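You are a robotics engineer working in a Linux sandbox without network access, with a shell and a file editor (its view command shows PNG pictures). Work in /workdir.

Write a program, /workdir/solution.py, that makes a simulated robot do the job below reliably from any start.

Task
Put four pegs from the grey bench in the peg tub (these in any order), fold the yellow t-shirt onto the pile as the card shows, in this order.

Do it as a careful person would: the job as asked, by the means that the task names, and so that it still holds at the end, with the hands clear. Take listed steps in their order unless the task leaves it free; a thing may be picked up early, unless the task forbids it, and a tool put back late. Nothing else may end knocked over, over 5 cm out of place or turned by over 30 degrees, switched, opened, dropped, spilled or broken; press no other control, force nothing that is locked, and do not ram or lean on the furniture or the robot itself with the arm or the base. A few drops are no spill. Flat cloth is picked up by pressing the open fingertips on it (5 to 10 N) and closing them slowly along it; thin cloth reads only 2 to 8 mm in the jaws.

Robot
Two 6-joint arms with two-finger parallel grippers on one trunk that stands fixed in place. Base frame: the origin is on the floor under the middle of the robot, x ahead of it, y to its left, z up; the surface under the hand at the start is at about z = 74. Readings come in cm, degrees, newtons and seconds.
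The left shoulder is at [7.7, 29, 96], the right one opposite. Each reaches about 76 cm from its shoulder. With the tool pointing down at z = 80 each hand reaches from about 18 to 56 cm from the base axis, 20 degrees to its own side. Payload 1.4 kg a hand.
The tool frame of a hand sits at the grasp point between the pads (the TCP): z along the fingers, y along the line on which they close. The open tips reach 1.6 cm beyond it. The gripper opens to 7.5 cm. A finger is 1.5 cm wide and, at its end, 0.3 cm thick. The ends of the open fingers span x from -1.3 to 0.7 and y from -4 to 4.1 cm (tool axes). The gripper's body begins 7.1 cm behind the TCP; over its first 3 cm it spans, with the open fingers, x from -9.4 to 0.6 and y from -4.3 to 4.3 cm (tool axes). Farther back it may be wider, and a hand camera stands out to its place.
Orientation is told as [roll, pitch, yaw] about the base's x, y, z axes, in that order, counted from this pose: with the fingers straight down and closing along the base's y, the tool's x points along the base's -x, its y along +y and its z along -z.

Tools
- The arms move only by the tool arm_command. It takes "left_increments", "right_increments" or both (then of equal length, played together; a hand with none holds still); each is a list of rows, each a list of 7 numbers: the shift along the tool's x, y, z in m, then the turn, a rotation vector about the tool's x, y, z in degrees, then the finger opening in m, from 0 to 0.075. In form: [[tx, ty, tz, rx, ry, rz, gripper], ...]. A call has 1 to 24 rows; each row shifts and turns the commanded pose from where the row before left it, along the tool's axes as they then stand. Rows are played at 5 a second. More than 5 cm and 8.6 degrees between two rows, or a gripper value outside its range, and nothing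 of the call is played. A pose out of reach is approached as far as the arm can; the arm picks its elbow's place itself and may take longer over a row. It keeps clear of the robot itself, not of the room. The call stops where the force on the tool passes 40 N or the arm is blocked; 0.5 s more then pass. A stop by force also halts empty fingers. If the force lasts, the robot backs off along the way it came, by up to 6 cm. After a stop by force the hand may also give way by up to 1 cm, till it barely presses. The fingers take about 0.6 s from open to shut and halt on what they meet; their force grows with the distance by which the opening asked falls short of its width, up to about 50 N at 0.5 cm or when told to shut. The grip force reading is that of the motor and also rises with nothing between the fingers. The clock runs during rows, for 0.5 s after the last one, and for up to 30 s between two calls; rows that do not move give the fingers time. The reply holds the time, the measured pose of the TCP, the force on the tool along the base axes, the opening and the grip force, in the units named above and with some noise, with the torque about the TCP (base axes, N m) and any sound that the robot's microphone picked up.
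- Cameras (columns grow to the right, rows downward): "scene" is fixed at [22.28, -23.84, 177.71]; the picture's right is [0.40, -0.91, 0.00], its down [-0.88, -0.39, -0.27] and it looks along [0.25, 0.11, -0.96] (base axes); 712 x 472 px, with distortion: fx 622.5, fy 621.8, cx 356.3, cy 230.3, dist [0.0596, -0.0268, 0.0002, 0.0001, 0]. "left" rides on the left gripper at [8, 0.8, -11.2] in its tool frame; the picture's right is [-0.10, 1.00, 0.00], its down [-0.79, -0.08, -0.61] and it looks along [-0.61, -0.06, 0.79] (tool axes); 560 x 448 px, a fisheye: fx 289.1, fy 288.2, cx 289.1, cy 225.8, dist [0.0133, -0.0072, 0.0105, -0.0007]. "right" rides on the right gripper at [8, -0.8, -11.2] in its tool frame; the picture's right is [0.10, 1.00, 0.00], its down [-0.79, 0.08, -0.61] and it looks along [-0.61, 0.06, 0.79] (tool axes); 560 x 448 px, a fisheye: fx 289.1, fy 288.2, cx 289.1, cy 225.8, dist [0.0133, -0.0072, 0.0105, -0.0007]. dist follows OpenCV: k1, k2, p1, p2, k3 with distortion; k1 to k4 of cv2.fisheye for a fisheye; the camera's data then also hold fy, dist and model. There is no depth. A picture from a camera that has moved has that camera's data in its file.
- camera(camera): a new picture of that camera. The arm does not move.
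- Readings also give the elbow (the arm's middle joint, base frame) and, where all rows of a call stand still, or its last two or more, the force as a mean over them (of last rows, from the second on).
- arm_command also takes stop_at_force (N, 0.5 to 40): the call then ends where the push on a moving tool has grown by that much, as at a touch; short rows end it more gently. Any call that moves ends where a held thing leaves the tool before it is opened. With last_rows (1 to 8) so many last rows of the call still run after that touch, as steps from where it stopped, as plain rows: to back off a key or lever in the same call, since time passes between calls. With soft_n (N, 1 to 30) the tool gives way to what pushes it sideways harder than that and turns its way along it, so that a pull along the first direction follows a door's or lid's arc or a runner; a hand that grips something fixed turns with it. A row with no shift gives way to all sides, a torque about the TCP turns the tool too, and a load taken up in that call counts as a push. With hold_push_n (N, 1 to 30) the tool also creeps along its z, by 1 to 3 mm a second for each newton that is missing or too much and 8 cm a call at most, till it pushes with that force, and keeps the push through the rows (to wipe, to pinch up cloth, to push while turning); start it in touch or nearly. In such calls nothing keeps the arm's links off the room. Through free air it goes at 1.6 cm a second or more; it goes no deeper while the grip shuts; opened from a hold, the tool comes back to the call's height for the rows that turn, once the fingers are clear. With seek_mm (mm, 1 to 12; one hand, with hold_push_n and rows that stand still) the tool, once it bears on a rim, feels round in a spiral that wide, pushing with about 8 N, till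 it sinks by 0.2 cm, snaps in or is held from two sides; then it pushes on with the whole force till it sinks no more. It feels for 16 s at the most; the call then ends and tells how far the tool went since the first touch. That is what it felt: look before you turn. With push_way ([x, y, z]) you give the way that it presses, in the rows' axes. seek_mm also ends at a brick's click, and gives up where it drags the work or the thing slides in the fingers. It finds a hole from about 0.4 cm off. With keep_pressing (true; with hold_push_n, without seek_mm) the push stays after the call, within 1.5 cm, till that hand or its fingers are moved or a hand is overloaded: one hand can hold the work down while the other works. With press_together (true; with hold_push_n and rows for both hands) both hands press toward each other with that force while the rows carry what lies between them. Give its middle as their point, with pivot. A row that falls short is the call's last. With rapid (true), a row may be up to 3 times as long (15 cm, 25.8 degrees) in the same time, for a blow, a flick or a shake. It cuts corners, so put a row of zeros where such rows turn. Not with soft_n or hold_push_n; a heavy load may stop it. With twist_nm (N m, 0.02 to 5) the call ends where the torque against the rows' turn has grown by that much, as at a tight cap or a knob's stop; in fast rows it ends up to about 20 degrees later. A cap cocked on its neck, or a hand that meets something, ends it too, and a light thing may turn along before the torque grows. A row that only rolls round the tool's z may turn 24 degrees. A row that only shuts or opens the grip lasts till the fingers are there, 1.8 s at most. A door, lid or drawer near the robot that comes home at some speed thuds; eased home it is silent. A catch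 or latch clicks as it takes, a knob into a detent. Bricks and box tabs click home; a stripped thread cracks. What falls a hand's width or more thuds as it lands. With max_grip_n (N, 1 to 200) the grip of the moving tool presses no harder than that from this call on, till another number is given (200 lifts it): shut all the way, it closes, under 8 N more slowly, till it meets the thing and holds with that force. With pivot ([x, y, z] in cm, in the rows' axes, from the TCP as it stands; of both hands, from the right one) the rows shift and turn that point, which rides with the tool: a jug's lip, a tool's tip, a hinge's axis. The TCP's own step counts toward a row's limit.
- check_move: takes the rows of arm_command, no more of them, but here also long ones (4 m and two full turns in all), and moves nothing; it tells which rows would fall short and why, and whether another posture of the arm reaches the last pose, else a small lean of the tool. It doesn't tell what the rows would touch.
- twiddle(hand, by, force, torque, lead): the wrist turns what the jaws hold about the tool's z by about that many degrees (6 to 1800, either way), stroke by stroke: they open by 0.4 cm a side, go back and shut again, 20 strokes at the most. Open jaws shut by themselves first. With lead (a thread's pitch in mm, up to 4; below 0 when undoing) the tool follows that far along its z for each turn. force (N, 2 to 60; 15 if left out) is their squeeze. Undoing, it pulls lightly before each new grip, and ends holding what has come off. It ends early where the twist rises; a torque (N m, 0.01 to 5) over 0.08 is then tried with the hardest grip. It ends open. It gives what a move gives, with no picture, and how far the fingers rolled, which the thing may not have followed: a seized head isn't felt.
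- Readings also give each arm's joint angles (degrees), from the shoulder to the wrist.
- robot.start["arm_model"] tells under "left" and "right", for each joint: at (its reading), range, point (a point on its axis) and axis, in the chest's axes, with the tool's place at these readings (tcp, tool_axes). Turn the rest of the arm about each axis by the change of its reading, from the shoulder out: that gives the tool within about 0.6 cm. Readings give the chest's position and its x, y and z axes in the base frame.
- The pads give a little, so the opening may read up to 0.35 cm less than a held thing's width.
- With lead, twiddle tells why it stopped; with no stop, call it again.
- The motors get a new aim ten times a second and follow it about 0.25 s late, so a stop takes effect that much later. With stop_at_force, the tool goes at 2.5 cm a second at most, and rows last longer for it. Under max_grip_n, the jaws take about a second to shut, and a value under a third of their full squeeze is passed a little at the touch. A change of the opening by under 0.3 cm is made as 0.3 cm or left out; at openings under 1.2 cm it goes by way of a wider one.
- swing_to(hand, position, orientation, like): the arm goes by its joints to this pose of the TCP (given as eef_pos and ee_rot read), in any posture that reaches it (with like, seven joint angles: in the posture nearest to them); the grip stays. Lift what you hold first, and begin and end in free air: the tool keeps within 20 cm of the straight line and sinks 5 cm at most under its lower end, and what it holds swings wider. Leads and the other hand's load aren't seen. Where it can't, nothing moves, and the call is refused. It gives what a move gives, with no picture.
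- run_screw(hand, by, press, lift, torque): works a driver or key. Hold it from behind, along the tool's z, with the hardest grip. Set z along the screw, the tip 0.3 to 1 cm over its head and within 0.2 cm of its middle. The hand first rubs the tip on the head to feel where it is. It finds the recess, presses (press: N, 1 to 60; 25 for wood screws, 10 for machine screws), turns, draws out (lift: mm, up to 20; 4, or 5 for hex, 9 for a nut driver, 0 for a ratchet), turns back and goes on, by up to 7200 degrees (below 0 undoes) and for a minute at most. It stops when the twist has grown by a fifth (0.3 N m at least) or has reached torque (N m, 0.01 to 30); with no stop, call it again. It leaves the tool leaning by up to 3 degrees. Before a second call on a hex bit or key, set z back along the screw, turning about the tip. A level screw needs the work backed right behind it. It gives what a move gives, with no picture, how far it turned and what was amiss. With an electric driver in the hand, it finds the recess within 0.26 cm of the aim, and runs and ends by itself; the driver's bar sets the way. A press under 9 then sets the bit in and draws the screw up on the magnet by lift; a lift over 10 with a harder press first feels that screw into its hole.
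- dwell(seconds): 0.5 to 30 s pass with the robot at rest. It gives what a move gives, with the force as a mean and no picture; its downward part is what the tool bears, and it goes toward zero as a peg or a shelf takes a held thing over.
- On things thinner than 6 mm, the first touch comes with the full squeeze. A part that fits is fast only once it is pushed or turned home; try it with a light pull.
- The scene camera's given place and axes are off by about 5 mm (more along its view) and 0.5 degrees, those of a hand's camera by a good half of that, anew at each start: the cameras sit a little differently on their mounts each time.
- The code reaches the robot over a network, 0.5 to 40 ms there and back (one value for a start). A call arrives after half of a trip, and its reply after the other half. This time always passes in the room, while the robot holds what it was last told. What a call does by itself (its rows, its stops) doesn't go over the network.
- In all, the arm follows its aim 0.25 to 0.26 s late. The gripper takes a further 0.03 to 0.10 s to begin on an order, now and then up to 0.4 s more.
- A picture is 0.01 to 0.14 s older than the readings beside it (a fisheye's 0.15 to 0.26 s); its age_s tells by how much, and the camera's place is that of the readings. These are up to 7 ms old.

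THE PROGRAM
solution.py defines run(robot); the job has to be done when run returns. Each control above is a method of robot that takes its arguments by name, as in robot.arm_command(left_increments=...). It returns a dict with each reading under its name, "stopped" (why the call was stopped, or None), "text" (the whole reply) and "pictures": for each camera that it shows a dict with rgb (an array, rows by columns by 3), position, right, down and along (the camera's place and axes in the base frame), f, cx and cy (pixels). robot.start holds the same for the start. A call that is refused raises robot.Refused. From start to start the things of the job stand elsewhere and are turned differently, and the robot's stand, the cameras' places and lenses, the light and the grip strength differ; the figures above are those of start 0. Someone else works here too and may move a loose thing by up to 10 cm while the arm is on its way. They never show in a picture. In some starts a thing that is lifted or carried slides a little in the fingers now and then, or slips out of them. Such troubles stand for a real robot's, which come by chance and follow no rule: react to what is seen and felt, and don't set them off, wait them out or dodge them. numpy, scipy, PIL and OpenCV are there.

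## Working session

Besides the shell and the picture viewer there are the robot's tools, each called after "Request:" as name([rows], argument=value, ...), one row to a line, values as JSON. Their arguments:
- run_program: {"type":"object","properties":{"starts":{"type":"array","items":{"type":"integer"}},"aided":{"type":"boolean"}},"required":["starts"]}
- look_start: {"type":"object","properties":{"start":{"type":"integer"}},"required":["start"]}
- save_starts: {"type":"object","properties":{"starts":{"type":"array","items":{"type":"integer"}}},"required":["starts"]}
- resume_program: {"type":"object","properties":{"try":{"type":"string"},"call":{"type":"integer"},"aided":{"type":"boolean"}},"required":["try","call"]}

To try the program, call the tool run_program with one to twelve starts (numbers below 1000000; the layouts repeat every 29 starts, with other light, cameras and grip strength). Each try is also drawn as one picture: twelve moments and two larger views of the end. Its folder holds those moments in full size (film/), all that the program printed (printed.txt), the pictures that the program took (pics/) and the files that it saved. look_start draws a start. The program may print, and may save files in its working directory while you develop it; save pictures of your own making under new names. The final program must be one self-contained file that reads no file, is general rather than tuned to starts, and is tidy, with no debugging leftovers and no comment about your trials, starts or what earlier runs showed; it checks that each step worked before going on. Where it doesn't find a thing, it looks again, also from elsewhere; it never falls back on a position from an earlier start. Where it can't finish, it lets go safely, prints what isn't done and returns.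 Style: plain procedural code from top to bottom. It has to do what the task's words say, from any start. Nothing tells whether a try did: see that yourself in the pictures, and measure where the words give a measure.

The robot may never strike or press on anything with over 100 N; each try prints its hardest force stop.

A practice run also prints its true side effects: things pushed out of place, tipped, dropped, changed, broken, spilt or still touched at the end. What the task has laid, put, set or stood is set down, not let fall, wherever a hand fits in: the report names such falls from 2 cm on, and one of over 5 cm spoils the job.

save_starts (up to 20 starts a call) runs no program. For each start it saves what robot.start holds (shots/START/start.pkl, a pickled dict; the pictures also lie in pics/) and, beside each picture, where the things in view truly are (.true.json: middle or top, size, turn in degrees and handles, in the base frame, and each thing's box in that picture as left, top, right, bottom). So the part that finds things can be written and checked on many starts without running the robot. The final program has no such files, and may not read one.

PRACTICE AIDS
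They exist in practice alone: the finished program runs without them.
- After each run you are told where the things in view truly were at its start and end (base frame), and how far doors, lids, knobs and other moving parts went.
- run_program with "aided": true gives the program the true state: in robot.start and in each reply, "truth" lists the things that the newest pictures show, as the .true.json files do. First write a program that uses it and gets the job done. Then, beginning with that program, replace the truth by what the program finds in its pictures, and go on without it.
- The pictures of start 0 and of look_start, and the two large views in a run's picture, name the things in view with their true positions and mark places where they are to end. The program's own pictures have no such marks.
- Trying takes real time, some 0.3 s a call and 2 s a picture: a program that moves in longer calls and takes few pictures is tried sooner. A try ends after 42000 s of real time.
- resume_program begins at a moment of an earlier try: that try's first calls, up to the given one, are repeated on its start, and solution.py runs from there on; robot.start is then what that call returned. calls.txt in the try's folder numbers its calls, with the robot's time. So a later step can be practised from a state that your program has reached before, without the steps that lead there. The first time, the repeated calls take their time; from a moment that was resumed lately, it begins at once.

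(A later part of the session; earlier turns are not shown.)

```bash
cd /workdir; cat src/c_bench.py src/d_pegs.py
```

```text
def learn_bench(views):
    """Map where the bench is, and how high the card stands on it."""
    colours, quality = mosaic(views, BENCH)
    bare = (coloured(colours, "bench") | coloured(colours, "yellow")) & (quality > 0.02)
    bare = patches(closed(opened(closed(bare, 0.3), 1.5), 3), 1000)
    if not bare:
        raise Trouble("the bench was not made out")
    state["card"] = np.zeros(GRID_X.shape)
    printed = is_grey(colours) & (abs(colours[..., 1]) > 0.3) & (quality > 0.02) & (norm(GRID) > 45)
    shirts = closed(opened(coloured(colours, "yellow") | coloured(colours, "green"), 2.5), 3)
    for card in patches(closed(opened(closed(printed & (depth(shirts) < -1.5), 2.5), 3), 8), 300)[:1]:
        inward = heading(GRID[card].mean(0)) + np.arange(-25, 46)
        front = np.percentile(GRID[card][::5] @ unit(inward).T, 0.5, axis=0) + np.arange(-1, 8, CELL)[:, None]
        feet = placed(np.stack(choices(0, np.arange(-90, 90)), 1), front[..., None] * unit(inward), inward)
        behind, before = (card[cell(feet + side * unit(inward)[:, None])].sum(-1) for side in (0.6, -0.6))
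        row, column = np.unravel_index((behind - before).argmax(), front.shape)
        behind = GRID @ unit(inward[column]) - front[row, column]
        state["card"] = np.clip(CARD_SLOPE * behind, 0, 28) * (depth(card) > -2)
    state["bench"] = ndimage.binary_fill_holes(bare[0]) & (state["card"] == 0)


def find_pile(view):
    """Middle and collar's heading, length and breadth of the pile's top shirt, if this picture shows its full size."""
    found = find_sail(view, state["pile_top"])
    if found:
        middle, angle, length, breadth = box_of(found[0])
        log("pile", middle, angle, length, breadth)  #dev
        if 20 < length < 23.5 and 16.6 < breadth < 19.5:
            return np.r_[middle, wrap(angle + 180 * ((found[1] - middle) @ unit(angle) > 0)), length, breadth]


def map_things(clothes=1):
    """Bring the maps of heights, with or without the clothes, and of the bench's free places up to date."""
    middle, (angle, length, breadth) = state["pile"][:2], state["pile"][2:]
    along, across = (abs((GRID - middle) @ unit(angle + turn)) for turn in (0, 90))
    pile = (along < length / 2 + 1) & (across < breadth / 2 + 1)
    tub = norm(GRID - state["tub"]) < TUB_RADIUS + 0.5
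    set_heights(BENCH + np.max([state["card"], tub * TUB_HEIGHT, clothes * pile * (state["pile_top"] - BENCH),
                                clothes * state["shirt"] * state["heap"]], 0))
    state["free_of_tub"] = depth(state["bench"] & ~pile)
    state["free"] = depth(state["bench"] & ~pile & ~tub)
    state["obstacles"] = -depth(pile | (state["card"] > 0))


def sweep(hand, facings):
    """Pictures of the bench from a near and a far place in each of these directions."""
    park(OTHER[hand])
    stands = [solve(hand, at(BASE[hand][:2] + far * unit(facing), z), tool(facing, tilt))
              for facing in facings for far, z, tilt in ((25, 103, 6), (46, 101, 20))]
    return [look_from(hand, joints) for joints in stands if leeway(hand, joints) > 0]


def views_of(hand, target, stands):
    """Pictures of a place, taken one at a time from each (height, roll, tilt) that the hand can take."""
    park(OTHER[hand])
    for stand in stands:
        joints = viewpoint(hand, target, *stand)
        if joints is not None:
            yield look_from(hand, joints)


def nearest_hand(xy):
    return min(HANDS, key=lambda hand: norm(xy - BASE[hand][:2]))


def seek(hand, find, place, what):
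    """Look at a place, from elsewhere if need be, till this finder sees its thing."""
    for view in views_of(hand, place, ((96, 0, 0), (104, 0, 0), (98, 50, 0), (98, -50, 0), (112, 0, 20))):
        found = find(view)
        if found is not None:
            return found
    raise Trouble(f"{what} was not found")


def sails_in(views):
    return [found[1] for found in map(find_sail, views) if found]


def get_to_know():
    """Survey the bench, calibrate the arms, find the tub, the pile and the shirt; give the pictures taken."""
    views = []
    for hand, facings, more in (("right", (-50, -5, 40), (70,)), ("left", (5, -40), (45, -70))):
        seen = sweep(hand, facings)
        if not learn_tint(seen):
            seen += sweep(hand, more)
            if not learn_tint(seen):
                raise Trouble("the bench was not found")
        views += seen
    sails = sails_in(views)
    if not sails or min(sail[0] for sail in sails) < 25:
        views += sweep("right", (-90,))
        sails = sails_in(views)
    pegs = [middle for view in views for middle, _ in find_pegs(view)]
    if not sails or not pegs:
        raise Trouble("the pile and the pegs were not both found")

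    stands = ((100, 0, 0), (90, 70, 0), (100, 50, 15), (108, 0, 30), (100, -50, 15), (90, -70, 0), (88, 0, 20))
    close = []
    for hand in HANDS:
        close += views_of(hand, np.median(pegs, 0), stands)
        learn_tint([view for view in views + close if view["hand"] == hand])
    over_pile = list(views_of(nearest_hand(sails[0]), np.median(sails, 0), stands))
    sail = calibrate(views + close + over_pile)
    learn_bench(views)

    colours, quality = mosaic(views, BENCH + 2)
    near_bench = (depth(closed(state["bench"], 12)) > 0) & (state["card"] == 0) & (quality > 0.05)
    tub, shirt = (patches(coloured(colours, name) & near_bench, 50) for name in ("red", "yellow"))
    if not tub or not shirt:
        raise Trouble("the tub and the shirt were not both found")
    place = GRID[tub[0]].mean(0)
    state["bench"] |= (depth(tub[0]) > -4) & (state["card"] == 0)
    state.update(shirt=shirt[0], heap=6, pile_top=sail[2])
    piles = [pile for pile in map(find_pile, over_pile) if pile is not None]
    state["pile"] = np.median(piles, 0) if piles else seek(nearest_hand(sail[:2]), find_pile, sail[:2], "the pile")
    state["tub"] = seek(nearest_hand(place), find_tub, place, "the tub")
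    map_things()
    return views + close


# ---------------------------------------------------------------- the pegs and their tub

def drop_ways(hand, held, axes, yaw, count, shift=(0, 1.1), solver=tilted):
    """Postures over the tub and in it that lay the peg level, for grips with the TCP this far from under the peg."""
    facing = bearing(hand, state["tub"])
    spot = at(placed(vec(shift) * (1, (-1) ** count), state["tub"], facing)[0], BENCH + (1.7 if count else 0.8))
    spin = turned(UP * (facing - yaw)[..., None])
    tcp = spot + (spin @ held[..., None])[..., 0]
    return np.stack([solver(hand, tcp + height * UP, spin @ axes) for height in (5, 0)], -2)


def grip_places(pegs):
    """The three best places for the pads on the first of these pegs, clear of the others, and their costs."""
    (peg, angle), *others = pegs
    shift, aside = choices((0, 1.3, -1.3, 2.4, -2.4), (0, 0.7, -0.7))
    pads = placed(np.stack([shift, aside], 1), peg, angle)
    cost = 6 * abs(shift) + 15 * abs(aside)
    tips = placed(np.stack(choices((-0.7, 0.7), (-2, 2)), 1), pads, angle)
    for other in others:
        spine = placed(np.stack(choices(np.linspace(-3.2, 3.2, 9), 0), 1), *other)
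        cost += 40 * short_of(norm(tips[:, :, None] - spine).min((1, 2)), 1.6)
    best = np.argsort(cost)[:3]
    return pads[best], cost[best]


def plan_peg(hand, pegs, count):
    """The cost of the best grip on the first peg, postures over and at it, the opening, and the grip for drop_ways."""
    peg, angle = pegs[0]
    flip, twist, lean, side, which = choices((0, 180), (0, 15, -15, 30, -30, 45, -45), np.arange(-48, 49, 4),
                                             (0, 10, -10, 20, -20), range(3))
    pads, cost = (values[which.astype(int)] for values in grip_places(pegs))
    yaw = angle + flip + twist
    axes = turned(at(unit(yaw), 0) * side[:, None]) @ tool(yaw, lean)
    opening = PEG_OPENING + 0.05 * abs(twist)
    tcp = at(pads - axes[:, :2, 2], BENCH + 0.3 + tip_drop(axes, opening))
    held = tcp - at(peg + ((pads - peg) @ unit(angle + 90))[:, None] * unit(angle + 90), BENCH)
    ways = np.concatenate([np.stack([solve(hand, tcp + height * UP, axes) for height in (4, 0)], 1),
                           drop_ways(hand, held, axes, yaw, count, solver=solve)], 1)
    on_cloth = np.max([depth(state["shirt"])[cell(pads + way * unit(yaw + 90))] for way in (-2, 2)], 0)
    cost += 0.6 * abs(twist) + 0.3 * abs(lean) + 1.2 * abs(side) + 10 * np.clip(on_cloth + 1, 0, 2)
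    cost += 15 * short_of(headroom(hand, ways).min(1), 0.5) + 0.5 * short_of(ways[..., 2], 45).max(1)
    best = np.nan_to_num(cost, nan=np.inf).argmin()
    return np.nan_to_num(cost[best], nan=np.inf), ways[best, :2], opening[best], (held[best], axes[best], yaw[best])


def pegs_near(place):
    """A finder for the peg that lies at a place, followed by the others in view."""
    def find(view):
        pegs = sorted(find_pegs(view) + find_pegs(view, pairs=True), key=lambda peg: norm(peg[0] - place))
        return pegs if pegs and norm(pegs[0][0] - place) < 3 else None
    return find


def stow_peg(peg, count):
    """Take the peg that was seen here and lay it in the tub, which holds so many already."""
    hand = min(HANDS, key=lambda hand: plan_peg(hand, [peg], count)[0] - 20 * (hand == state.get("peg_hand")))
    state["peg_hand"] = hand
    pegs = seek(hand, pegs_near(peg[0]), peg[0], "a peg")
    cost, (over, down), opening, held = plan_peg(hand, pegs, count)
    log("peg", hand, *pegs[0], cost, [t["centre"] for t in true("peg") if norm(t["centre"][:2] - peg[0]) < 3])  #dev
    if cost > 190:
        raise Trouble("a peg is out of reach")
    travel({hand: over}, opening=opening)
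    move({hand: [down]}, step=2, rest=1)
    grip([hand], 0)
    if width(hand) < 1.0:
        grip([hand], opening)
        press({hand: shifted(hand, down, -1.1 * UP)}, 0.9)
        down = shifted(hand, aim_joints(hand), UP)
        move({hand: [down]})
        grip([hand], 0)
    log("took", width(hand), lag(hand))  #dev
    if not 1.0 < width(hand) < 3.6:
        raise Trouble("a peg was missed")
    move({hand: [over]})
    try:
        state["tub"] = seek(hand, find_tub, state["tub"], "the tub")
        log("tub", state["tub"], width(hand), [t["centre"] for t in true("peg tub")])  #dev
        map_things()
        above, inside = drop_ways(hand, *held, count)
        if width(hand) < 1.0 or np.isnan([above, inside]).any():
            raise Trouble("a peg could not be brought to the tub")
        travel({hand: above})
    except Trouble:
        if width(hand) > 1.0:
            travel({hand: over})
            move({hand: [down]}, step=2)
        raise
    for shift in ((0, -1.1), (-1.2, 0), (1.2, 0), (0, 2.2), None):
        move({hand: [inside]}, step=2, rest=2)
        log("drop", lag(hand))  #dev
        if lag(hand)[2] < 1.2 or shift is None:
            break
        ways = drop_ways(hand, *held, count, shift)
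        if not np.isnan(ways).any():
            move({hand: [above]}, {hand: ways[:1]})
            above, inside = ways
    grip([hand], width(hand) + 0.9, rest=1)
    move({hand: [above]}, step=3)


def loose_pegs(views, pairs):
    """The pegs that these pictures show on the bench, those seen most often first."""
    seen = [peg for view in views for peg in find_pegs(view, pairs) if state["free_of_tub"][cell(peg[0])] > -1]
    pegs = []
    while seen:
        groups = [[other for other in seen if norm(other[0] - peg[0]) < 2] for peg in seen]
        best = max(range(len(seen)), key=lambda k: len(groups[k]))
        if len(groups[best]) > 1:
            pegs.append(seen[best])
        seen = [peg for peg in seen if norm(peg[0] - seen[best][0]) >= 2]
    return pegs


def stow_pegs(views):
    """Put the pegs in the tub, and look again till none is left on the bench."""
    count = 0
    for again in range(6):
        pegs = loose_pegs(views, pairs=False)
        if count < PEGS and not pegs:
            pegs = loose_pegs(views, pairs=True)
        log("pegs", count, *[peg[0] for peg in pegs])  #dev
        if count >= PEGS and not pegs:
            return
        count = min(count, max(PEGS - len(pegs), 0))
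        for peg in pegs:
            try:
                stow_peg(peg, count)
                count += 1
            except Trouble as trouble:
                log("trouble", trouble)  #dev
                let_go()
        tub = state["tub"]
        views = sweep("left", (25, -10, -45)) + sweep("right", (50, 15, -20) if again % 2 else (35, 0))
        views += views_of(nearest_hand(tub), tub, ((100, 0, 0), (100, 60, 0)))
    raise Trouble("not all four pegs are in the tub")


def plan_slide(hand, goal):
    """Postures that hold the tub by its rim on its way to this place: on the bench, just off it, and over it."""
    round_by, flip, side, lean = choices(np.arange(0, 360, 15), (90, -90), (0, 10, 20), np.arange(-48, 49, 6))
    axes = turned(at(unit(round_by + 90), 0) * side[:, None]) @ tool(round_by + flip, lean)
    rim = at((TUB_RADIUS - 0.3) * unit(round_by), BENCH + TUB_HEIGHT - 1.2) - 0.5 * axes[..., 2]
    tcp = at(np.linspace(state["tub"], goal, 5), 0) + rim[:, None]
    ways = np.stack([solve(hand, tcp + height * UP, axes[:, None]) for height in (0, 0.7, 5)], 1)
    able = ~np.isnan(ways).any((1, 2, 3))
    cost = (0.5 * abs(lean) + abs(side - 6) + np.clip(40 - ways[..., 2], 0, None).max((1, 2)))[able]
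    cost[headroom(hand, ways[able]).min((1, 2)) < 0.3] = np.inf
    return ways[able][cost.argmin()] if np.isfinite(cost).any() else None


def slide_tub(goals, costs):
    """Take the tub by its rim to the cheapest of these places that it can go to."""
    room = np.minimum(state["free_of_tub"], -depth(state["shirt"]))[cell(np.linspace(state["tub"], goals, 12, axis=1))]
    clear = room.min(1) > min(room[0, 0], TUB_RADIUS + 1) - 1
    options = [(costs[k] + 0.1 * far, hand, goals[k]) for k in np.flatnonzero(clear) for hand in HANDS
               for far in [max(norm(place - BASE[hand][:2]) for place in (goals[k], state["tub"]))] if far < 71]
    for _, hand, goal in sorted(options, key=lambda option: option[0])[:40]:
        if plan_slide(hand, goal) is not None:
            state["tub"] = seek(hand, find_tub, state["tub"], "the tub")
            ways = plan_slide(hand, goal)
            if ways is not None:
                break
    else:
        raise Trouble("the tub has no free way")
    down, carried, over = ways
    travel({hand: over[0]}, opening=3.2)
    move({hand: down[:1]}, step=2, rest=1)
    grip([hand], 0, rest=2, max_grip_n=20)
    log("rim", hand, width(hand), state["tub"], goal, down[0])  #dev
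    try:
        move({hand: carried[:1]}, {hand: carried[1:]}, {hand: [(down[-1] + carried[-1]) / 2]}, step=2.5, rest=1)
    finally:
        grip([hand], 2, rest=1, max_grip_n=200)
        state["tub"] = state["tub"] + (aim_point(hand) - pose_of(hand, down[0])[0])[:2]
        rise([hand], 6)
        map_things()
        state["tub"] = seek(hand, find_tub, state["tub"], "the tub")
        map_things()


def clear_tub_from(area):
    """Set the tub aside, away from the pile, if it stands near this area."""
    away = -depth(area)
    far = np.min([norm(GRID - BASE[hand][:2]) for hand in HANDS], 0)
    cost = 0.1 * norm(GRID - state["home"]) - 0.15 * norm(GRID - state["pile"][:2]) - np.minimum(away, 20)
    cost += np.clip(far - 60, 0, None) + np.clip(28 - far, 0, None)
    goals = GRID[::4, ::4][state["free_of_tub"][::4, ::4] > TUB_RADIUS + 1.5]
    for _ in range(2):
        better = goals[cost[cell(goals)] < cost[cell(state["tub"])] - 3]
        if away[cell(state["tub"])] > TUB_RADIUS + 7 or not len(better):
            return
        try:
            slide_tub(better, cost[cell(better)])
        except Trouble as trouble:
            log("trouble", trouble)  #dev
            return


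def put_tub_back():
    goals = np.vstack([state["home"], GRID[::8, ::8][state["free_of_tub"][::8, ::8] > TUB_RADIUS + 1]])
    for attempt in range(5):
        state["tub"] = seek(nearest_hand(state["tub"]), find_tub, state["tub"], "the tub")
        off = norm(state["tub"] - state["home"])
        if off < 2.5 + 0.5 * attempt:
            return
        better = goals[norm(goals - state["home"]) < off - 1]
        slide_tub(better, norm(better - state["home"]))
    raise Trouble("the tub is not back in its place")
```

```bash
cd /workdir; cat src/e_cloth.py
```

```text
# ---------------------------------------------------------------- handling cloth

def see_shirt(z=BENCH + 0.4):
    """Look till the whole shirt has been seen; keep its top view and give its colours."""
    views, targets = [], [GRID[state["shirt"]].mean(0)]
    ground = (depth(state["bench"]) > -1.5) | (depth(closed(state["bench"], 15)) > 0) & (state["card"] < 5)
    for attempt in range(5):
        stands = ((110, 0, 0), (102, 0, 0), (102, 50, 0), (102, -50, 0))
        views += itertools.islice(views_of(nearest_hand(targets[-1]), targets[-1], stands), 1)
        found = []
        if views:
            colours, quality = mosaic(views, z)
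            found = patches(closed(coloured(colours, "yellow") & ground & (quality > 0), 0.4), 60)
        if not found:
            views += sweep("left", (5, -40)) + sweep("right", (-50, -5, 40))
            continue
        unseen = [GRID[patch].mean(0) for patch in patches(rim_of(found[0], 0, 1.5) & ground & (quality < 0.22), 0.5)]
        unseen = [place for place in unseen if norm(place - targets).min() > 4]
        if not unseen:
            break
        targets.append(unseen[0])
    if not found:
        raise Trouble("the shirt is not on the bench")
    printed = (depth(found[0]) > -4) & ground & (colours[..., 2] - colours[..., 0] > 0.3) & (state["obstacles"] > 2)
    state["shirt"] = opened(ndimage.binary_fill_holes(found[0] | closed(printed | found[0], 0.6)), 0.4)
    state["shirt"] = patches(state["shirt"], 0)[0]
    keep(colours)  #dev
    return colours


def corners_of(mask):
    """The convex corners of a mask: their places, the headings that lead into them, and their angles."""
    edge = ndimage.gaussian_filter1d(outline(mask), 1.5, axis=0, mode="wrap")
    before, after = (np.roll(edge, shift, 0) - edge for shift in (10, -10))
    angle = abs(wrap(heading(before) - heading(after)))
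    angle[~mask[cell(edge + (before + after) / 2)]] = 180
    sharp = (angle == ndimage.minimum_filter1d(angle, 25, mode="wrap")) & (angle < 140)
    return edge[sharp], heading(before + after)[sharp], angle[sharp]


def pinch_options(hand, spot, yaw, fussy, period):
    """Costs and postures (over and on the cloth) of the pinches with level fingertips at a spot, the cheapest first.

    They close across about this yaw; with a period of 360 it also matters which finger is on which side.
    """
    turn, lean = choices(np.arange(-180, 180, 10), np.arange(-45, 53, 3))
    axes = tool(yaw + turn, lean)
    tcp = at(spot - 1.6 * axes[:, :2, 2], BENCH + tip_drop(axes, PINCH))
    ways = np.stack([solve(hand, tcp + height * UP, axes) for height in (3.5, -PRESS)], 1)
    cost = 0.05 * abs(ways[:, 1, 5]) + 0.5 * abs(lean) + 0.5 * np.clip(35 - ways[:, 0, 2], 0, None)
    cost += fussy * abs(wrap(turn, period))
    able = np.flatnonzero((headroom(hand, ways).min(1) > -0.5) & (fussy * abs(wrap(turn, period)) < 46))
    order = able[np.argsort(cost[able])]
    return cost[order], ways[order]


def level_yaw(hand, joints):
    return heading(pose_of(hand, joints)[1][:, 1]) - 90


def plan_pinches(spots, yaws, fussy=0.3, period=180):
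    """Postures of the best pinches for these hands at their spots; None if there are none."""
    options = {hand: pinch_options(hand, spots[hand], yaws[hand], fussy, period) for hand in spots}
    if not all(len(costs) for costs, _ in options.values()):
        return None
    if len(spots) == 1:
        return {hand: ways[0] for hand, (_, ways) in options.items()}
    costs = options["left"][0][:, None] + options["right"][0]
    order = np.argsort(costs, None)[:12000]
    for some in np.array_split(order, len(order) // 600 + 1):
        ways = {hand: options[hand][1][k] for hand, k in zip(HANDS, np.unravel_index(some, costs.shape))}
        apart = gap(ways).min(1) > 3
        if apart.any():
            return {hand: ways[hand][apart.argmax()] for hand in HANDS}


def shifted(hand, joints, shift):
    """These postures with the TCP shifted, where the arm can do that."""
    tcp, axes = pose_of(hand, joints)
    moved = tilted(hand, tcp + shift, axes)
    return np.where(np.isnan(moved), joints, moved)


def seen_shift(hand, spot, z):
    """How far this hand sees the shirt's outline round a spot off from where the top view has it."""
    colours, quality = top_view(snapshot(hand), z)
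    near = (norm(GRID - spot) < 9) & (depth(quality > 0.1) > 0.5)
    edge = GRID[near & (abs(depth(closed(coloured(colours, "yellow"), 0.4))) < 0.2)]
    shifts = np.stack(choices(*[np.arange(-2, 2.1, CELL)] * 2), 1)
    misfit = abs(depth(state["shirt"])[cell(edge - shifts[:, None])]).clip(0, 1.5).sum(1)
    return shifts[(misfit / max(len(edge), 30) + 0.08 * norm(shifts)).argmin()]


def approach(plans, opening, z=BENCH + 0.5):
    """Bring the hands over their pinches and let each check its place by its own camera; give the shifts found."""
    high = {hand: shifted(hand, plans[hand][0], 6 * UP) for hand in plans}
    if len(plans) == 2 and gap(high) < 2.5:
        high = {hand: plans[hand][0] for hand in plans}
    travel(high, opening=0)
    shifts = {hand: at(seen_shift(hand, pose_of(hand, plans[hand][1])[0][:2], z), 0) for hand in plans}
    log("shifts", *shifts.values())  #dev
    for hand in plans:
        plans[hand] = shifted(hand, plans[hand], shifts[hand])
    move({hand: [plans[hand][0]] for hand in plans}, opening=opening, rest=1)
    return shifts


def press(goals, deep, harder=dict.fromkeys(HANDS, 0)):
    """Go down to these postures, and trim them till the fingertips bear on the cloth as hard as they should.

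    An arm is the stiffer the nearer it works to its base, and so is told to go less deep there.
    """
    far = {hand: norm(pose_of(hand, goals[hand])[0][:2] - BASE[hand][:2]) for hand in goals}
    wanted = {hand: (deep + harder[hand]) * np.clip((far[hand] / 46) ** 2, 0.55, 1) for hand in goals}
    off = {hand: deep - wanted[hand] for hand in goals}
    for _ in range(4):
        goals = {hand: shifted(hand, goals[hand], UP * np.clip(off[hand], -0.7, 0.7)) for hand in goals}
        try:
            move({hand: [goals[hand]] for hand in goals}, step=2, rest=1)
        except Trouble:
            wanted = {hand: 0.7 * wanted[hand] for hand in goals}
            off = dict.fromkeys(goals, 0.6)
            continue
        off = {hand: lag(hand)[2] - wanted[hand] for hand in goals}
        log("press", *[np.r_[lag(hand), wanted[hand], state["reply"][hand + "_wrist_force"][2]] for hand in goals])  #dev
        if max(map(abs, off.values())) < 0.35:
            return


def pinch(plans, opening=PINCH):
    """Press the open fingertips on the cloth and close them, harder and again where they come up empty."""
    empty = list(plans)
    for attempt in range(3):
        harder = {hand: 0.3 * attempt + 0.08 * min(state["misses"][hand], 3) for hand in empty}
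        press({hand: plans[hand][1] for hand in empty}, PRESS, harder)
        grip(empty, 0)
        log("shut", *[round(width(hand), 2) for hand in plans])  #dev
        empty = [hand for hand in plans if width(hand) < 0.11]
        if not empty:
            return
        state["misses"].update({hand: state["misses"][hand] + 1 for hand in empty})
        move({hand: [plans[hand][0]] for hand in empty}, opening=opening + 0.7 * (attempt + 1))
    raise Trouble("the cloth could not be pinched")


def release(hands, opening=PINCH):
    grip(hands, opening, rest=1)
    rise(hands, 6)


def yaw_of(hand):
    """The yaw of a hand, as postures takes it."""
    joints = aim_joints(hand)
    tcp, axes = pose_of(hand, joints)
    facing = bearing(hand, tcp)
    tilt = np.degrees(np.arctan2(axes[:2, 2] @ unit(facing), -axes[2, 2]))
    return heading(axes[:, 1] @ tool(facing, tilt) @ DOWN) + facing - 90


def carry(paths, yaws, step=4.6, rest=0):
    """Take the hands along these lists of points, in step, turning them evenly to these yaws."""
    ways = {}
    for hand, path in paths.items():
        facing = bearing(hand, path)
        first = wrap(yaw_of(hand) - bearing(hand, aim_point(hand)))
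        rolls = np.linspace(first, np.clip(wrap(yaws[hand] - facing[-1]), -105, 105), len(path) + 1)[1:]
        ways[hand] = postures(hand, path, facing + rolls)
        for share, margin in ((1, -0.7), (0.5, -0.7), (0, -0.7), (0, -2)):
            others = postures(hand, path, facing + rolls * share, margin)
            ways[hand] = np.where(np.isnan(ways[hand]), others, ways[hand])
    both = {hand: ways.get(hand, aim_joints(hand)) for hand in HANDS}
    if gap(both).min() < -1:
        log("carry", gap(both), *[np.c_[paths[h], ways[h]] for h in paths])  #dev
        raise Trouble("the hands cannot take the cloth that way")
    move(ways, step=step, rest=rest)
    if not all(map(holds, paths)):
        raise Trouble("the cloth slipped")


def strain(hand, points):
    """How hard it is for a hand to work at these places on the bench: zero where it is easy."""
    far = norm(points - BASE[hand][:2])
    near_robot = np.clip(25 - points[..., 0], 0, None) * (abs(points[..., 1]) < 60)
    return 0.1 * np.clip(far - 56, 0, None) ** 2 + 3 * np.clip(far - 67, 0, None) + 0.3 * near_robot ** 2


def sampled(headings, count=6000):
    """Places on the bench, spread evenly, each with one of these headings."""
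    draw = np.random.default_rng(0)
    places = GRID[(state["free_of_tub"] > 1) & (norm(GRID) < 85)]
    return places[draw.integers(len(places), size=count)], draw.choice(headings, count)


def lay_path(end, trail, run, height):
    """Points from this high and this far toward the trailing heading down to the end of a lay."""
    shares = np.linspace(1, 0, 7)
    return at(end[:, None] + (run[:, None] * shares)[..., None] * unit(trail)[:, None],
              BENCH + 2.3 + height[:, None] * shares)


def best_lay(paths, cost):
    """Of the lays with these paths for the hands, the index of the cheapest that the arms can follow."""
    order = np.argsort(cost)
    for some in np.array_split(order[:1200], 8):
        ways = {hand: postures(hand, paths[hand][some], bearing(hand, paths[hand][some])) for hand in paths}
        able = np.all([~np.isnan(way).any((1, 2)) for way in ways.values()], 0)
        if len(ways) == 2:
            able &= gap(ways).min(1) > 2
        if able.any():
            return some[able.argmax()]
    raise Trouble("there is no room to lay the shirt out")


def hold_points(middles, trail, span):
    """Where the left and the right hand are, this far apart across the trailing heading, round these middles."""
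    across = at(unit(90 + wrap(trail, 180)), 0)[..., None, :] * span / 2
    return {"left": middles + across, "right": middles - across}


def lift_to(points, yaws):
    """Lift the cloth, upward first and then over, till the hands are at these points."""
    shares = np.linspace(0, 1, 7)[1:, None] ** vec(1.6, 1.6, 0.9)
    carry({hand: aim_point(hand) + (points[hand] - aim_point(hand)) * shares for hand in points}, yaws)


def stretch():
    """Draw the hands apart till the cloth between them is taut; give the span that it has."""
    for _ in range(16):
        across = aim_point("left") - aim_point("right")
        way = across / norm(across)
        held_back = (lag("right") - lag("left")) @ way
        log("span", norm(across), held_back)  #dev
        if held_back > 1.7 or norm(across) > 56:
            break
        carry({hand: (aim_point(hand) + way * side)[None] for hand, side in zip(HANDS, (1.5, -1.5))},
              {hand: yaw_of(hand) for hand in HANDS}, rest=1)
    return norm(across) - held_back - 0.5


def plan_strip(hand, trails):
    """A path for one hand that draws what hangs from it into a strip toward one of these headings, both ends in reach."""
    end, trail = sampled(trails, 15000)
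    run = np.resize(vec(68, 60, 52), len(end))
    paths = lay_path(end, trail, run, np.full(len(end), 51))
    room = state["free"][cell(placed(np.stack(choices(np.linspace(0, 48, 7), (-5, 5)), 1), end, trail))]
    cost = short_of(room, 5).sum(1) - 0.05 * np.minimum(room.min(1), 12) + 0.03 * abs(wrap(trail - 90, 180))
    cost += short_of(state["free"][cell(paths[:, 0])], 4) - 0.1 * run
    tips = end, end + 48 * unit(trail)
    cost += np.min([strain("left", left) + strain("right", right) for left, right in (tips, tips[::-1])], 0)
    cost += strain(hand, end) + 99 * (norm(paths[:, 0, :2] - BASE[hand][:2]) > 66)
    best = best_lay({hand: paths}, cost)
    log("strip", hand, end[best], trail[best], run[best], cost[best])  #dev
    return paths[best]


def lay_strip(hand, path):
    lift_to({hand: path[0]}, {hand: bearing(hand, path[0])})
    carry({hand: path[1:]}, {hand: bearing(hand, path[-1])})
    release([hand])
    state.update(shirt=norm(GRID - path[4, :2]) < 5, held=path[-1:, :2])


def let_go():
    """Free the hands: lay down what hangs from them, open them and lift them clear."""
    for _ in range(4):
        hanging = sorted((hand for hand in HANDS if holds(hand) and aim_point(hand)[2] > BENCH + 4), key=width)[-1:]
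        try:
            for hand in HANDS:
                if hand not in hanging:
                    release([hand], min(max(width(hand) + 1, 2.5), 7.5))
            for hand in hanging:
                park(OTHER[hand])
                lay_strip(hand, plan_strip(hand, ALL_ROUND))
            return
        except Trouble as trouble:
            log("trouble letting go", trouble)  #dev
            continue


# ---------------------------------------------------------------- spreading the shirt

def plan_spread():
    """Where to spread the shirt for folding: the middle of its hem and the heading of its collar."""
    hem, collar = sampled(np.arange(150, 231, 2.5), 60000)

    def points(*marks):
        return placed(vec(*marks, *(vec(*marks) * (1, -1))), hem, collar)

    body, sleeves, neck = points((0, 0), (0, 15.5), (14, 15.5)), points((26, 18), (33, 19)), points((LENGTH, 6))
    cost = 3 * short_of(state["free_of_tub"][cell(np.concatenate([body, sleeves], 1))], 2).sum(1)
    cost += 0.4 * short_of(state["free_of_tub"][cell(neck)], 2).sum(1) + 0.25 * abs(collar - 180)
    cost += short_of(state["free_of_tub"][cell(placed(vec((-3, -27), (10, -28)), hem, collar))].max(1), TUB_RADIUS + 2)
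    cost += 0.5 * short_of(state["obstacles"][cell(points((26, 22), (34, 24)))], 4).sum(1)
    cost += 2 * short_of(sleeves[:, 1::2, 0], 22).sum(1) + 0.3 * short_of(neck[..., 0], 21).sum(1)
    for hand, corner in zip(HANDS[::-1], np.swapaxes(points((1.4, 6)), 0, 1)):
        far = norm(corner - BASE[hand][:2])
        cost += 0.015 * short_of(-far, -56) ** 2 + 3 * short_of(-far, -66)
    best = cost.argmin()
    log("spread at", hem[best], collar[best], cost[best])  #dev
    return hem[best], collar[best]


def work_area(hem, collar):
    """The cells that a shirt spread here covers, and those between it and the pile."""
    shirt = placed(vec((0, -16), (0, 16), (26, -18), (34, -25), (LENGTH, -20), (LENGTH, 30)), hem, collar)
    return covered(np.vstack([shirt, placed(vec((14, 0), (-14, 0)), state["pile"][:2], state["pile"][2])]))


def brink_from(place, way):
    """How far the bench goes on from this place toward this heading."""
    return np.argmin(depth(state["bench"])[cell(place + np.arange(0, 70, 0.5)[:, None] * unit(way))] > 0) / 2


def plan_hem_lay():
    """Middles between the hands that lay the hanging shirt in its place, over the bench's edge if there is room."""
    hem, collar = state["spread"]
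    brink = brink_from(hem, collar)
    if (hem + brink * unit(collar))[0] > PLATE[0] + 7:
        along, height = vec((brink + 4, 49), (brink + 4, 33), (brink + 3, 17), (brink - 3, 12), (brink * 0.65, 8),
                            (brink * 0.35, 5), (1.5, 2.3)).T
    else:
        run = min((hem[0] - PLATE[0] - 2) / -unit(collar)[0], LENGTH + 5)
        along, height = np.vstack([(run, 49), np.linspace((run, min(run + 1, 44)), (1.5, 2.3), 7)]).T
    return at(hem + along[:, None] * unit(collar), BENCH + height), collar


def plan_lay(span):
    """Middles between the hands that lay out what hangs between them toward the robot; and where it trails."""
    end, trail = sampled(np.arange(-60, 61, 5.0), 15000)
    run = np.resize(vec(39, 36, 33), len(end))
    middles = lay_path(end, trail, run, run)
    sheet = np.stack(choices(np.linspace(0, 32, 5), np.linspace(-1, 1, 5)), 1)
    sheet[:, 1] *= np.interp(sheet[:, 0], (0, 32), (span / 2 + 2, 17))
    cost = short_of(state["free"][cell(placed(sheet, end, trail))], 3.5).sum(1) + 0.02 * abs(trail) - 0.3 * run
    cost += short_of(state["free"][cell(placed(vec((0, -12), (0, 0), (0, 12)), middles[:, 0, :2], trail))], 1).sum(1)
    for along, width_there in ((0, span), (30, 26)):
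        for hand, points in hold_points(at(end + along * unit(trail), 0)[:, None], trail, width_there).items():
            cost += strain(hand, points[:, 0, :2])
    paths = hold_points(middles, trail, span)
    cost += sum(2 * short_of(-norm(paths[hand][:, 0, :2] - BASE[hand][:2]), -64) for hand in HANDS)
    best = best_lay(paths, cost)
    log("lay two", span, end[best], trail[best], run[best], cost[best])  #dev
    return middles[best], trail[best]


def smooth_out(yaw):
    """Set both pinches down and open them outward, so that the fingertips draw the pleats flat."""
    spots = {hand: aim_point(hand)[:2] + 1.6 * pose_of(hand, aim_joints(hand))[1][:2, 2] for hand in HANDS}
    landings = plan_pinches(spots, dict.fromkeys(HANDS, yaw), fussy=2, period=360)
    if landings:
        move({hand: [shifted(hand, landings[hand][1], 0.2 * UP)] for hand in HANDS}, step=2, rest=1)
        apart = at(2.2 * unit(heading(spots["left"] - spots["right"])), 0)
        move({hand: [shifted(hand, aim_joints(hand), side * apart)] for hand, side in zip(HANDS, (1, -1))},
             step=0.8, opening=PINCH, rest=1)


def lay_by_two(plans, likely_hem):
    """Hang the shirt from two pinches, draw it taut and lay it out: in its place for folding if they hold the hem.

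    Gives the kind of lay that it was.
    """
    span = norm(pose_of("left", plans["left"][1])[0] - pose_of("right", plans["right"][1])[0])
    middles, trail = plan_hem_lay() if likely_hem else plan_lay(max(span, 40))
    approach(plans, PINCH)
    pinch(plans)
    hang = hold_points(middles, trail, max(span - 4, 20))
    lift_to({hand: hang[hand][0] for hand in HANDS}, dict.fromkeys(HANDS, wrap(trail, 180)))
    span = stretch()
    by_hem = BREADTH - 8 < span < BREADTH + (4.5 if likely_hem else -1)
    log("taut", span, by_hem)  #dev
    middles, trail = plan_hem_lay() if by_hem else plan_lay(span)
    paths, yaws = hold_points(middles, trail, span), dict.fromkeys(HANDS, wrap(trail, 180))
    lift_to({hand: paths[hand][0] for hand in HANDS}, yaws)
    carry({hand: paths[hand][1:] for hand in HANDS}, yaws, step=3.2 if by_hem else 4.6)
    if by_hem:
        smooth_out(wrap(trail, 180))
    release(HANDS)
    state["shirt"] = norm(GRID - middles[-1, :2] - 18 * unit(trail)) < 5
    state["held"] = np.array([paths[hand][-1, :2] for hand in HANDS])
    return "hem" if by_hem else "pair"


def lay_by_one(spots, yaws, trails):
    """Lay the shirt as a strip from the first of these spots that can be pinched, if possible by a single layer."""
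    tried = 0
    for spot, yaw, trail in zip(spots, yaws, trails):
        options = {hand: pinch_options(hand, spot, yaw, 0.2, 180) for hand in HANDS}
        hand = min(HANDS, key=lambda hand: options[hand][0].min(initial=np.inf))
        if not len(options[hand][0]):
            continue
        plans, path = {hand: options[hand][1][0]}, plan_strip(hand, trail)
        park(OTHER[hand])
        approach(plans, PINCH)
        pinch(plans)
        tried += 1
        if width(hand) < 0.65 or tried == 2:
            lay_strip(hand, path)
            return
        release([hand])
    raise Trouble("no corner of the shirt could be pinched")


def find_hem():
    """The middle of the hem, the heading from it toward the collar, and its length, if the hem lies open."""
    places, _, _ = corners_of(state["shirt"])
    inside = depth(state["shirt"])
    best = 1, None
    for first, second in itertools.permutations(places, 2):
        span, middle, collar = norm(second - first), (first + second) / 2, heading(second - first) + 90
        if BREADTH - 6 < span < BREADTH + 3:
            edge = np.stack(choices(0, np.linspace(-0.5, 0.5, 13) * span), 1)
            sides = [np.stack(choices(np.arange(2, 15, 2), side * span / 2), 1) for side in (-1, 1)]
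            edge, *sides = (abs(inside[cell(placed(line, middle, collar))]) for line in (edge, *sides))
            filled = inside[cell(middle + 9 * unit(collar))] > 6
            score = 4 - edge.max() - min(side.mean() for side in sides) - 0.4 * max(side.mean() for side in sides)
            if filled and score > best[0]:
                best = score, (middle, collar, span)
    log("hem", best[0])  #dev
    return best[1]


def shows_print(colours, hem, collar):
    """Whether the print shows on the chest of a shirt with the middle of its hem here."""
    along, across = ((GRID - hem) @ unit(collar + turn) for turn in (0, 90))
    chest = (along > 15) & (along < 26) & (abs(across) < 8) & (depth(state["shirt"]) > 1.5)
    return (chest & (colours[..., 2] > colours[..., 0])).sum() * CELL ** 2 > 5


def lies_flat(hem, collar):
    """Whether the shirt covers its whole shape, as far as that is on the bench, with both sleeves out."""
    half = np.vstack([np.stack(choices(np.arange(6, 35, 2), np.arange(0, 15, 2)), 1),
                      [[2, 0], [2, 6], [2, 13], [32, 16.3], [38.5, 0], [39, 6]]])
    shape = np.vstack([half, half * (1, -1)])
    where = cell(placed(shape, hem, collar))
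    along, across = ((GRID[state["shirt"]] - hem) @ unit(collar + turn) for turn in (0, 90))
    stray = (along < -3) | (along < 20) & (abs(across) > 17.5) | (along > LENGTH + 3)
    log("flat", shape[~state["shirt"][where] & state["bench"][where]][:6], stray.sum())  #dev
    return (state["shirt"][where] | ~state["bench"][where]).all() and stray.sum() * CELL ** 2 < 2


def plan_pair(spots, yaws, fussy=0.3, period=180):
    """Pinches for the left and the right hand at these spots; None if the hands would have to cross or cannot."""
    if abs(wrap(heading(spots[0] - spots[1]) - 90)) < 65:
        return plan_pinches(dict(zip(HANDS, spots)), dict(zip(HANDS, yaws)), fussy, period)


def next_pair(least):
    """Pinches at the two corners that should open the shirt further, and whether they may be those of the hem.

    The ends of a strip must be this far apart.
    """
    places, inward, _ = corners_of(state["shirt"])
    held, pairs = state["held"], []
    last_span = norm(held[-1] - held[0])
    trailing = abs((places - held[0]) @ unit(heading(held[-1] - held[0]) + 90))
    for new, old in itertools.permutations(range(len(places)), 2):
        span, off = norm(places[new] - places[old]), norm(held - places[old]).min()
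        if len(held) == 1 and span > least:
            pairs.append((span, new, old, False))
        elif last_span > 32 and min(trailing[[new, old]]) > 22 and 23 < span < 34:
            pairs.append((100 + trailing[[new, old]].sum(), new, old, True))
        elif len(held) == 2 and trailing[new] > 12 and off < 8 and span > 20:
            pairs.append((trailing[new] - 0.3 * off + 0.3 * span, new, old, False))
    for _, new, old, likely_hem in sorted(pairs, reverse=True)[:6]:
        order = sorted((new, old), key=lambda k: -places[k, 1])
        plans = plan_pair(places[order] + 2.3 * unit(inward[order]), inward[order])
        if plans:
            log("pair", places[order], likely_hem)  #dev
            return plans, likely_hem


def lay_by_a_corner(attempt):
    """Lay the shirt from the corner that trailed last time, or else from a sharp and near one."""
    places, inward, angles = corners_of(state["shirt"])
    cost = angles + norm(places) + 5 * np.minimum(strain("left", places), strain("right", places))
    if len(state["held"]):
        cost -= 5 * norm(places[:, None] - state["held"]).min(1)
    elif attempt:
        cost += 40 * np.random.default_rng(attempt).random(len(cost))
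    order = np.argsort(cost)
    lay_by_one(places[order] + 2.3 * unit(inward[order]), inward[order], itertools.repeat(ALL_ROUND))
    return "strip"


def lay_open_shirt(hem, collar, face_up):
    """Lay an open shirt anew, each hand taking a corner of the side that is its own once the shirt lies face down.

    Where the hands would have to cross for that, one corner is first taken to its own side, and the rest trails.
    """
    sides = vec(1, -1) if face_up else vec(-1, 1)
    inner = GRID[depth(state["shirt"]) > 1.6]
    corners = [inner[(inner @ unit(collar + 135 * side)).argmax()] for side in sides]
    sleeves = [hem + station * unit(collar) + (outer - 2) * unit(collar + 90 * side)
               for side in sides for outer, station in [widest(hem, collar, side, np.arange(22, 38.0))]]
    spots, yaws = np.array(sleeves + corners), collar - np.r_[90 * sides, 45 * sides]
    for pair in ([0, 1], [2, 1], [0, 3]):
        plans = plan_pair(spots[pair], yaws[pair])
        if plans:
            log("known pair", pair, spots[pair])  #dev
            return lay_by_two(plans, False)
    lay_by_one(spots, yaws, [way + np.arange(-30, 31, 5.0) for way in (-90, 90, -90, 90)])
    return "turn"


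def lay_anew(colours, lays):
    """Lay the shirt in the way that suits how it lies after these kinds of lay; give the kind of this one."""
    lies_open = state["shirt"].sum() * CELL ** 2 > 950
    if lays[-1] == "hem" and lies_open:
        return lay_open_shirt(*state["spread"], shows_print(colours, *state["spread"]))
    found = find_hem() if lays[-1] in ("hem", "pair") else None
    if found:
        hem, collar, span = found
        face_up = shows_print(colours, hem, collar)
        spots = placed(vec((1, 1.9 - span / 2), (1, span / 2 - 1.9)), hem, collar)
        plans = None if face_up else plan_pair(spots, [collar - 180] * 2, 1, 360)
        log("face up", face_up, collar, bool(plans))  #dev
        if plans:
            return lay_by_two(plans, True)
        if face_up or lies_open:
            return lay_open_shirt(hem, collar, face_up)
    if len(state["held"]) and lays[-5:] != ["pair"] * 5:
        sure = lays[-1] == "turn" or lays[-3:] == ["strip"] * 3
        pair = next_pair(34 if sure else 40 if lays[-2:] == ["strip"] * 2 else 44)
        if pair:
            return lay_by_two(*pair)
    return lay_by_a_corner(len(lays) - 1)


def spread_shirt():
    """Open the shirt, corner by corner, till it lies flat and face down; give the middle of its hem and its heading."""
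    state["held"], lays = np.zeros((0, 2)), ["none"]
    for _ in range(40):
        try:
            colours = see_shirt()
            if lays[-1] == "hem":
                hem, collar = middle_line(*state["spread"], {1: BREADTH / 2, -1: BREADTH / 2})
                if lies_flat(hem, collar) and not shows_print(colours, hem, collar):
                    return hem, collar
            lays.append(lay_anew(colours, lays))
        except Trouble as trouble:
            log("trouble", trouble)  #dev
            state["held"] = np.zeros((0, 2))
            lays.append("none")
            let_go()
            if lays[-6:] == ["none"] * 6:
                raise
    raise Trouble("the shirt could not be spread")
```

```bash
cd /workdir; sed -n 350,400p src/a_core.py; cat src/f_fold.py
```

```text
        turn = Rotation.from_matrix(axes.T @ goal[1]).as_rotvec(degrees=True)
        rows.append(np.r_[(goal[0] - tcp) @ axes / 100, turn, state["opening"][hand] / 100].tolist())
    return rows


def grip(hands, opening, rest=0, **options):
    move({hand: [aim_joints(hand)] for hand in hands}, opening=opening, rest=rest, **options)


def tilted(hand, tcp, axes):
    """The joints for these poses, with the tool tilted outward as far as it must be; NaN where that does not help."""
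    tilts = turned(at(unit(bearing(hand, tcp) - 90), 0)[..., None, :] * np.arange(0, 60, 2.0)[:, None])
    options = solve(hand, tcp[..., None, :], tilts @ axes[..., None, :, :])
    first = np.isnan(options[..., 0]).argmin(-1)
    return np.take_along_axis(options, first[..., None, None], -2)[..., 0, :]


def raised(hand, joints, rise):
    """The posture that much straight above this one; None if there is none."""
    tcp, axes = pose_of(hand, joints)
    joints = tilted(hand, tcp + UP * rise, axes)
    return None if np.isnan(joints[0]) else joints


def route(hand, start, goal, other):
    """Legs of a way between two postures that is clear of the room and of the other arm; None if there is none."""
    ends = [pose_of(hand, joints)[0] for joints in (start, goal)]
    tucked = [np.r_[joints[0], TUCKED] for joints in (start, goal)]
    best = -np.inf, None
    for height, detour in itertools.product((0, 83, 88, 95), ([], tucked, tucked[:1], tucked[1:])):
        lifts = [raised(hand, joints, max(0, height - tcp[2])) for joints, tcp in zip((start, goal), ends)]
        if any(lift is None for lift in lifts):
            continue
        room = leeway(hand, between([lifts[0], *detour, lifts[1]], np.linspace(0, len(detour) + 1, 60)), other).min()
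        if room > best[0] + 0.3:
            best = room, [lifts[0]], detour + [lifts[1]], [goal]
        if best[0] > 1.5:
            break
    if best[0] < min(0, gap({hand: start, OTHER[hand]: other}) - 2.5) - 0.5:
        return None
    legs = []
    for leg in best[1:]:
        if abs(leg[-1] - start).max() > 0.01 or len(leg) > 1:
            legs.append({hand: leg})
        start = leg[-1]
    return legs or [{hand: [goal]}]


def parked(hand):
    return np.r_[60 if hand == "left" else -75, TUCKED]

# ---------------------------------------------------------------- folding

def edges(hem, collar, stations):
    """How far the shirt reaches to either side of its middle line, at these distances from its hem."""
    across = np.arange(-30, 30, CELL)
    inside = state["shirt"][cell(placed(np.stack(choices(stations, across), 1), hem, collar))].reshape(len(across), -1)
    return np.stack([across[inside.argmax(0)], across[::-1][inside[::-1].argmax(0)]]) * inside.any(0)


def ends(hem, collar, places):
    """Where the shirt begins and ends along its length, at these distances from its middle line."""
    return 20 - edges(hem + 20 * unit(collar), collar + 90, places)[::-1]


def reach_of(hem, collar, side, stations):
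    return side * edges(hem, collar, stations)[int(side > 0)]


def widest(hem, collar, side, stations):
    """How far the shirt reaches out on this side within these distances from its hem, and at which distance."""
    reaches = ndimage.uniform_filter1d(reach_of(hem, collar, side, stations), 3)
    return reaches.max(), stations[reaches > reaches.max() - 0.7].mean()


def middle_line(hem, collar, halves):
    """The middle of the hem and the heading of the collar, measured from the sides that are {side: this far out}."""
    stations = np.arange(8, 24.0 if min(halves.values()) > 12 else 34.0)
    for _ in range(2):
        middles = np.mean([side * (reach_of(hem, collar, side, stations) - half) for side, half in halves.items()], 0)
        slope, offset = np.polyfit(stations, middles, 1)
        hem, collar = hem + offset * unit(collar + 90), collar + np.degrees(np.arctan(slope))
    return hem + np.median(ends(hem, collar, np.arange(-5, 6.0))[0]) * unit(collar), collar


def arc(shift, height, landing):
    """Distances and heights along an arc that ends this far above the bench."""
    shares = np.linspace(0, 1, 13)[1:]
    return shift * (1 - np.cos(np.pi * shares)) / 2, height * np.sin(np.pi * shares) ** 1.3 + landing * shares


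def plan_flap(hand, spot, way, shift, tilt):
    """Cost, pinch and postures that take an edge at a spot over in an arc, the tool tilting back toward the fold."""
    costs, plans = (values[:150] for values in pinch_options(hand, spot, way + 90, 1, 180))
    along, height = arc(shift, 0.36 * shift, 0.5)
    tilts = turned(at(unit(way + 90), 0) * np.linspace(0, tilt, len(along) + 1)[1:, None])
    axes = tilts @ pose_of(hand, plans[:, 1])[1][:, None]
    tips = spot + along[:, None] * unit(way)
    ways = tilted(hand, at(tips - 1.6 * axes[..., :2, 2], BENCH + height + tip_drop(axes, 0.3)), axes)
    forced = np.degrees(np.arccos((pose_of(hand, ways)[1][..., 2] * axes[..., 2]).sum(-1).clip(-1, 1))).max(1)
    costs = np.where(headroom(hand, ways).min(1) > -0.5, costs + forced, np.inf)
    best = np.argsort(costs)[:1]
    return costs[best].min(initial=np.inf), plans[best], ways[best]


def fold_edge(hem, collar, side, stations, line, slant, tilt):
    """Take the shirt's side, where it is widest within these distances from the hem, over a fold at this line."""
    for again in range(3):
        outer, station = widest(hem, collar, side, stations)
        if outer < line + 2.8:
            return
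        spot = placed(vec((station, side * (outer - 1.1))), hem, collar)[0]
        shift = 2 * (max(outer, BREADTH / 2 + 2 * (tilt > 0) - 2 * again) - line) - 3.8
        options = {(hand, less): plan_flap(hand, spot, collar - (90 - slant) * side, shift, tilt - less)
                   for hand in HANDS for less in {0, tilt / 2, tilt}}
        hand, less = min(options, key=lambda option: options[option][0] + option[1])
        cost, plans, ways = options[hand, less]
        log("flap", hand, side, station, outer, line, shift, tilt - less, cost)  #dev
        if np.isinf(cost):
            raise Trouble("a fold is out of reach")
        plans = {hand: plans[0]}
        park(OTHER[hand])
        found = approach(plans, PINCH)[hand]
        pinch(plans)
        move({hand: shifted(hand, ways[0], found)}, step=3, rest=1)
        back = -pose_of(hand, aim_joints(hand))[1][:, 2]
        move({hand: [shifted(hand, aim_joints(hand), UP * (tilt - less) / 60)]}, opening=2.5, rest=1)
        move({hand: [shifted(hand, aim_joints(hand), 4 * back)]}, step=2)
        rise([hand], 5)
        see_shirt()
        log("edges", edges(hem, collar, np.arange(2, 40, 6.0)))  #dev
    raise Trouble("a side would not stay folded")


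def fold_sides(hem, collar):
    """Fold each side in, at the hem so far that the chest will hide it, then by the sleeve; give the middle line."""
    corner, sleeve = np.arange(2, 3.1, 0.5), np.arange(25, 37.0)
    fold_edge(hem, collar, 1, corner, AT_HEM, 0, 0)
    hem, collar = middle_line(hem, collar, {-1: BREADTH / 2})
    fold_edge(hem, collar, 1, sleeve, AT_SLEEVE, 12, 45)
    hem, collar = middle_line(hem, collar, {-1: BREADTH / 2})
    fold_edge(hem, collar, -1, corner, AT_HEM, 0, 0)
    first = np.median(reach_of(hem, collar, 1, sleeve))
    log("first", first)  #dev
    fold_edge(hem, collar, -1, sleeve, AT_SLEEVE + np.clip(AT_SLEEVE - first, -0.7, 0.5), 12, 45)
    return middle_line(hem, collar, {1: AT_SLEEVE, -1: AT_SLEEVE})


def fold_hem(hem, collar):
    """Fold the hem up to the collar by its corners, first drawing the shirt back where it lies too near the robot."""
    sides = edges(hem, collar, np.arange(1.5, 4)).mean(1)
    sides = sides.mean() + max(np.ptp(sides) / 2 - 1.2, 5.5) * vec(-1, 1)
    spots = placed(np.stack([ends(hem, collar, sides)[0].clip(-1.5, 2) + 1.4, sides], 1), hem, collar)
    too_near = 24.5 - (spots + HEM_SHIFT * unit(collar))[:, 0].min()
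    draw = np.clip(max(too_near, LENGTH - 4 - brink_from(hem, collar)), 0, 9)
    along = arc(HEM_SHIFT, 0, 0)[0]
    height = np.interp(along, (0, 2.5, 8, 30, 34.5, HEM_SHIFT), (0, 4, 6.5, 7, 5, 1.5))
    along = short_of(draw, along)
    path = at(along[:, None] * unit(collar), np.maximum(height, 2.2 * draw * (1 - along / 24)))
    plans = plan_pinches(dict(zip(HANDS, spots)), dict(zip(HANDS, (collar + 135, collar - 135))), fussy=1)
    yaws = plans and {hand: level_yaw(hand, plans[hand][1]) + spin for hand, spin in zip(HANDS, (-70, 70))}
    landings = plans and plan_pinches(dict(zip(HANDS, spots + path[-1, :2])), yaws, 1.5, 360)
    log("hem fold", sides, spots, draw, bool(plans), bool(landings))  #dev
    if not landings:
        raise Trouble("the hem fold is out of reach")
    shares = np.linspace(0, 1, len(path) + 1)[1:, None]
    for splay in (0, 6, 12, 18, 24):
        ways = {}
        for hand, side in zip(HANDS, (-1, 1)):
            both = np.array([plans[hand][1], landings[hand][1]])
            first, last = pose_of(hand, both)[0]
            points = first + path + (last - first - at(path[-1, :2], 0)) * shares + PRESS * UP
            apart = turned(at(-side * unit(collar), 0) * splay * np.sin(np.pi * shares).clip(0, 0.6) / 0.6)
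            ways[hand] = tilted(hand, points, apart @ pose_of(hand, between(both, shares[:, 0]))[1])
        if gap(ways).min() > 2.2:
            break
    else:
        raise Trouble("the hem fold is out of reach")
    found = approach(plans, PINCH)
    pinch(plans)
    move({hand: shifted(hand, ways[hand], found[hand]) for hand in HANDS}, step=3, rest=1)
    release(HANDS)
    state["shirt"] = norm(GRID - hem - (32 - draw) * unit(collar)) < 5


def find_fold(place, collar):
    """The middle of the fold of a shirt that is folded in half about here, the heading from it, and its breadth."""
    across = np.arange(-6, 6.5, 0.5)
    for _ in range(2):
        place = place + np.median(edges(place, collar, np.arange(3, 12.0)).mean(0)) * unit(collar + 90)
        slope, offset = np.polyfit(across, ends(place, collar, across)[0], 1)
        place, collar = place + offset * unit(collar), collar - np.degrees(np.arctan(slope))
    sides = edges(place, collar, np.arange(2, 15.0))
    return place, collar, np.percentile(sides[1] - sides[0], 80)


def fold_shirt():
    """Spread the shirt and fold it to the size of those on the pile, anew if need be; give its fold and heading."""
    for attempt in range(FOLD_TRIES):
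        hem, collar = spread_shirt()
        checkpoint("flat")  #dev
        try:
            hem, collar = fold_sides(hem, collar)
            checkpoint("sides")  #dev
            fold_hem(hem, collar)
            see_shirt(BENCH + 1.2)
            fold, collar, breadth = find_fold(hem + ends(hem, collar, np.zeros(1))[0] * unit(collar), collar)
            log("packet", fold, collar, breadth, edges(fold, collar, np.arange(1, 24, 3.0)), ends(fold, collar, np.arange(-8, 9, 4.0)))  #dev
            checkpoint("hem")  #dev
            if abs(breadth - state["pile"][4]) < 2.2 or attempt == FOLD_TRIES - 1:
                return fold, collar
        except Trouble as trouble:
            log("trouble", trouble)  #dev
            let_go()
    raise Trouble("the shirt could not be folded")
```

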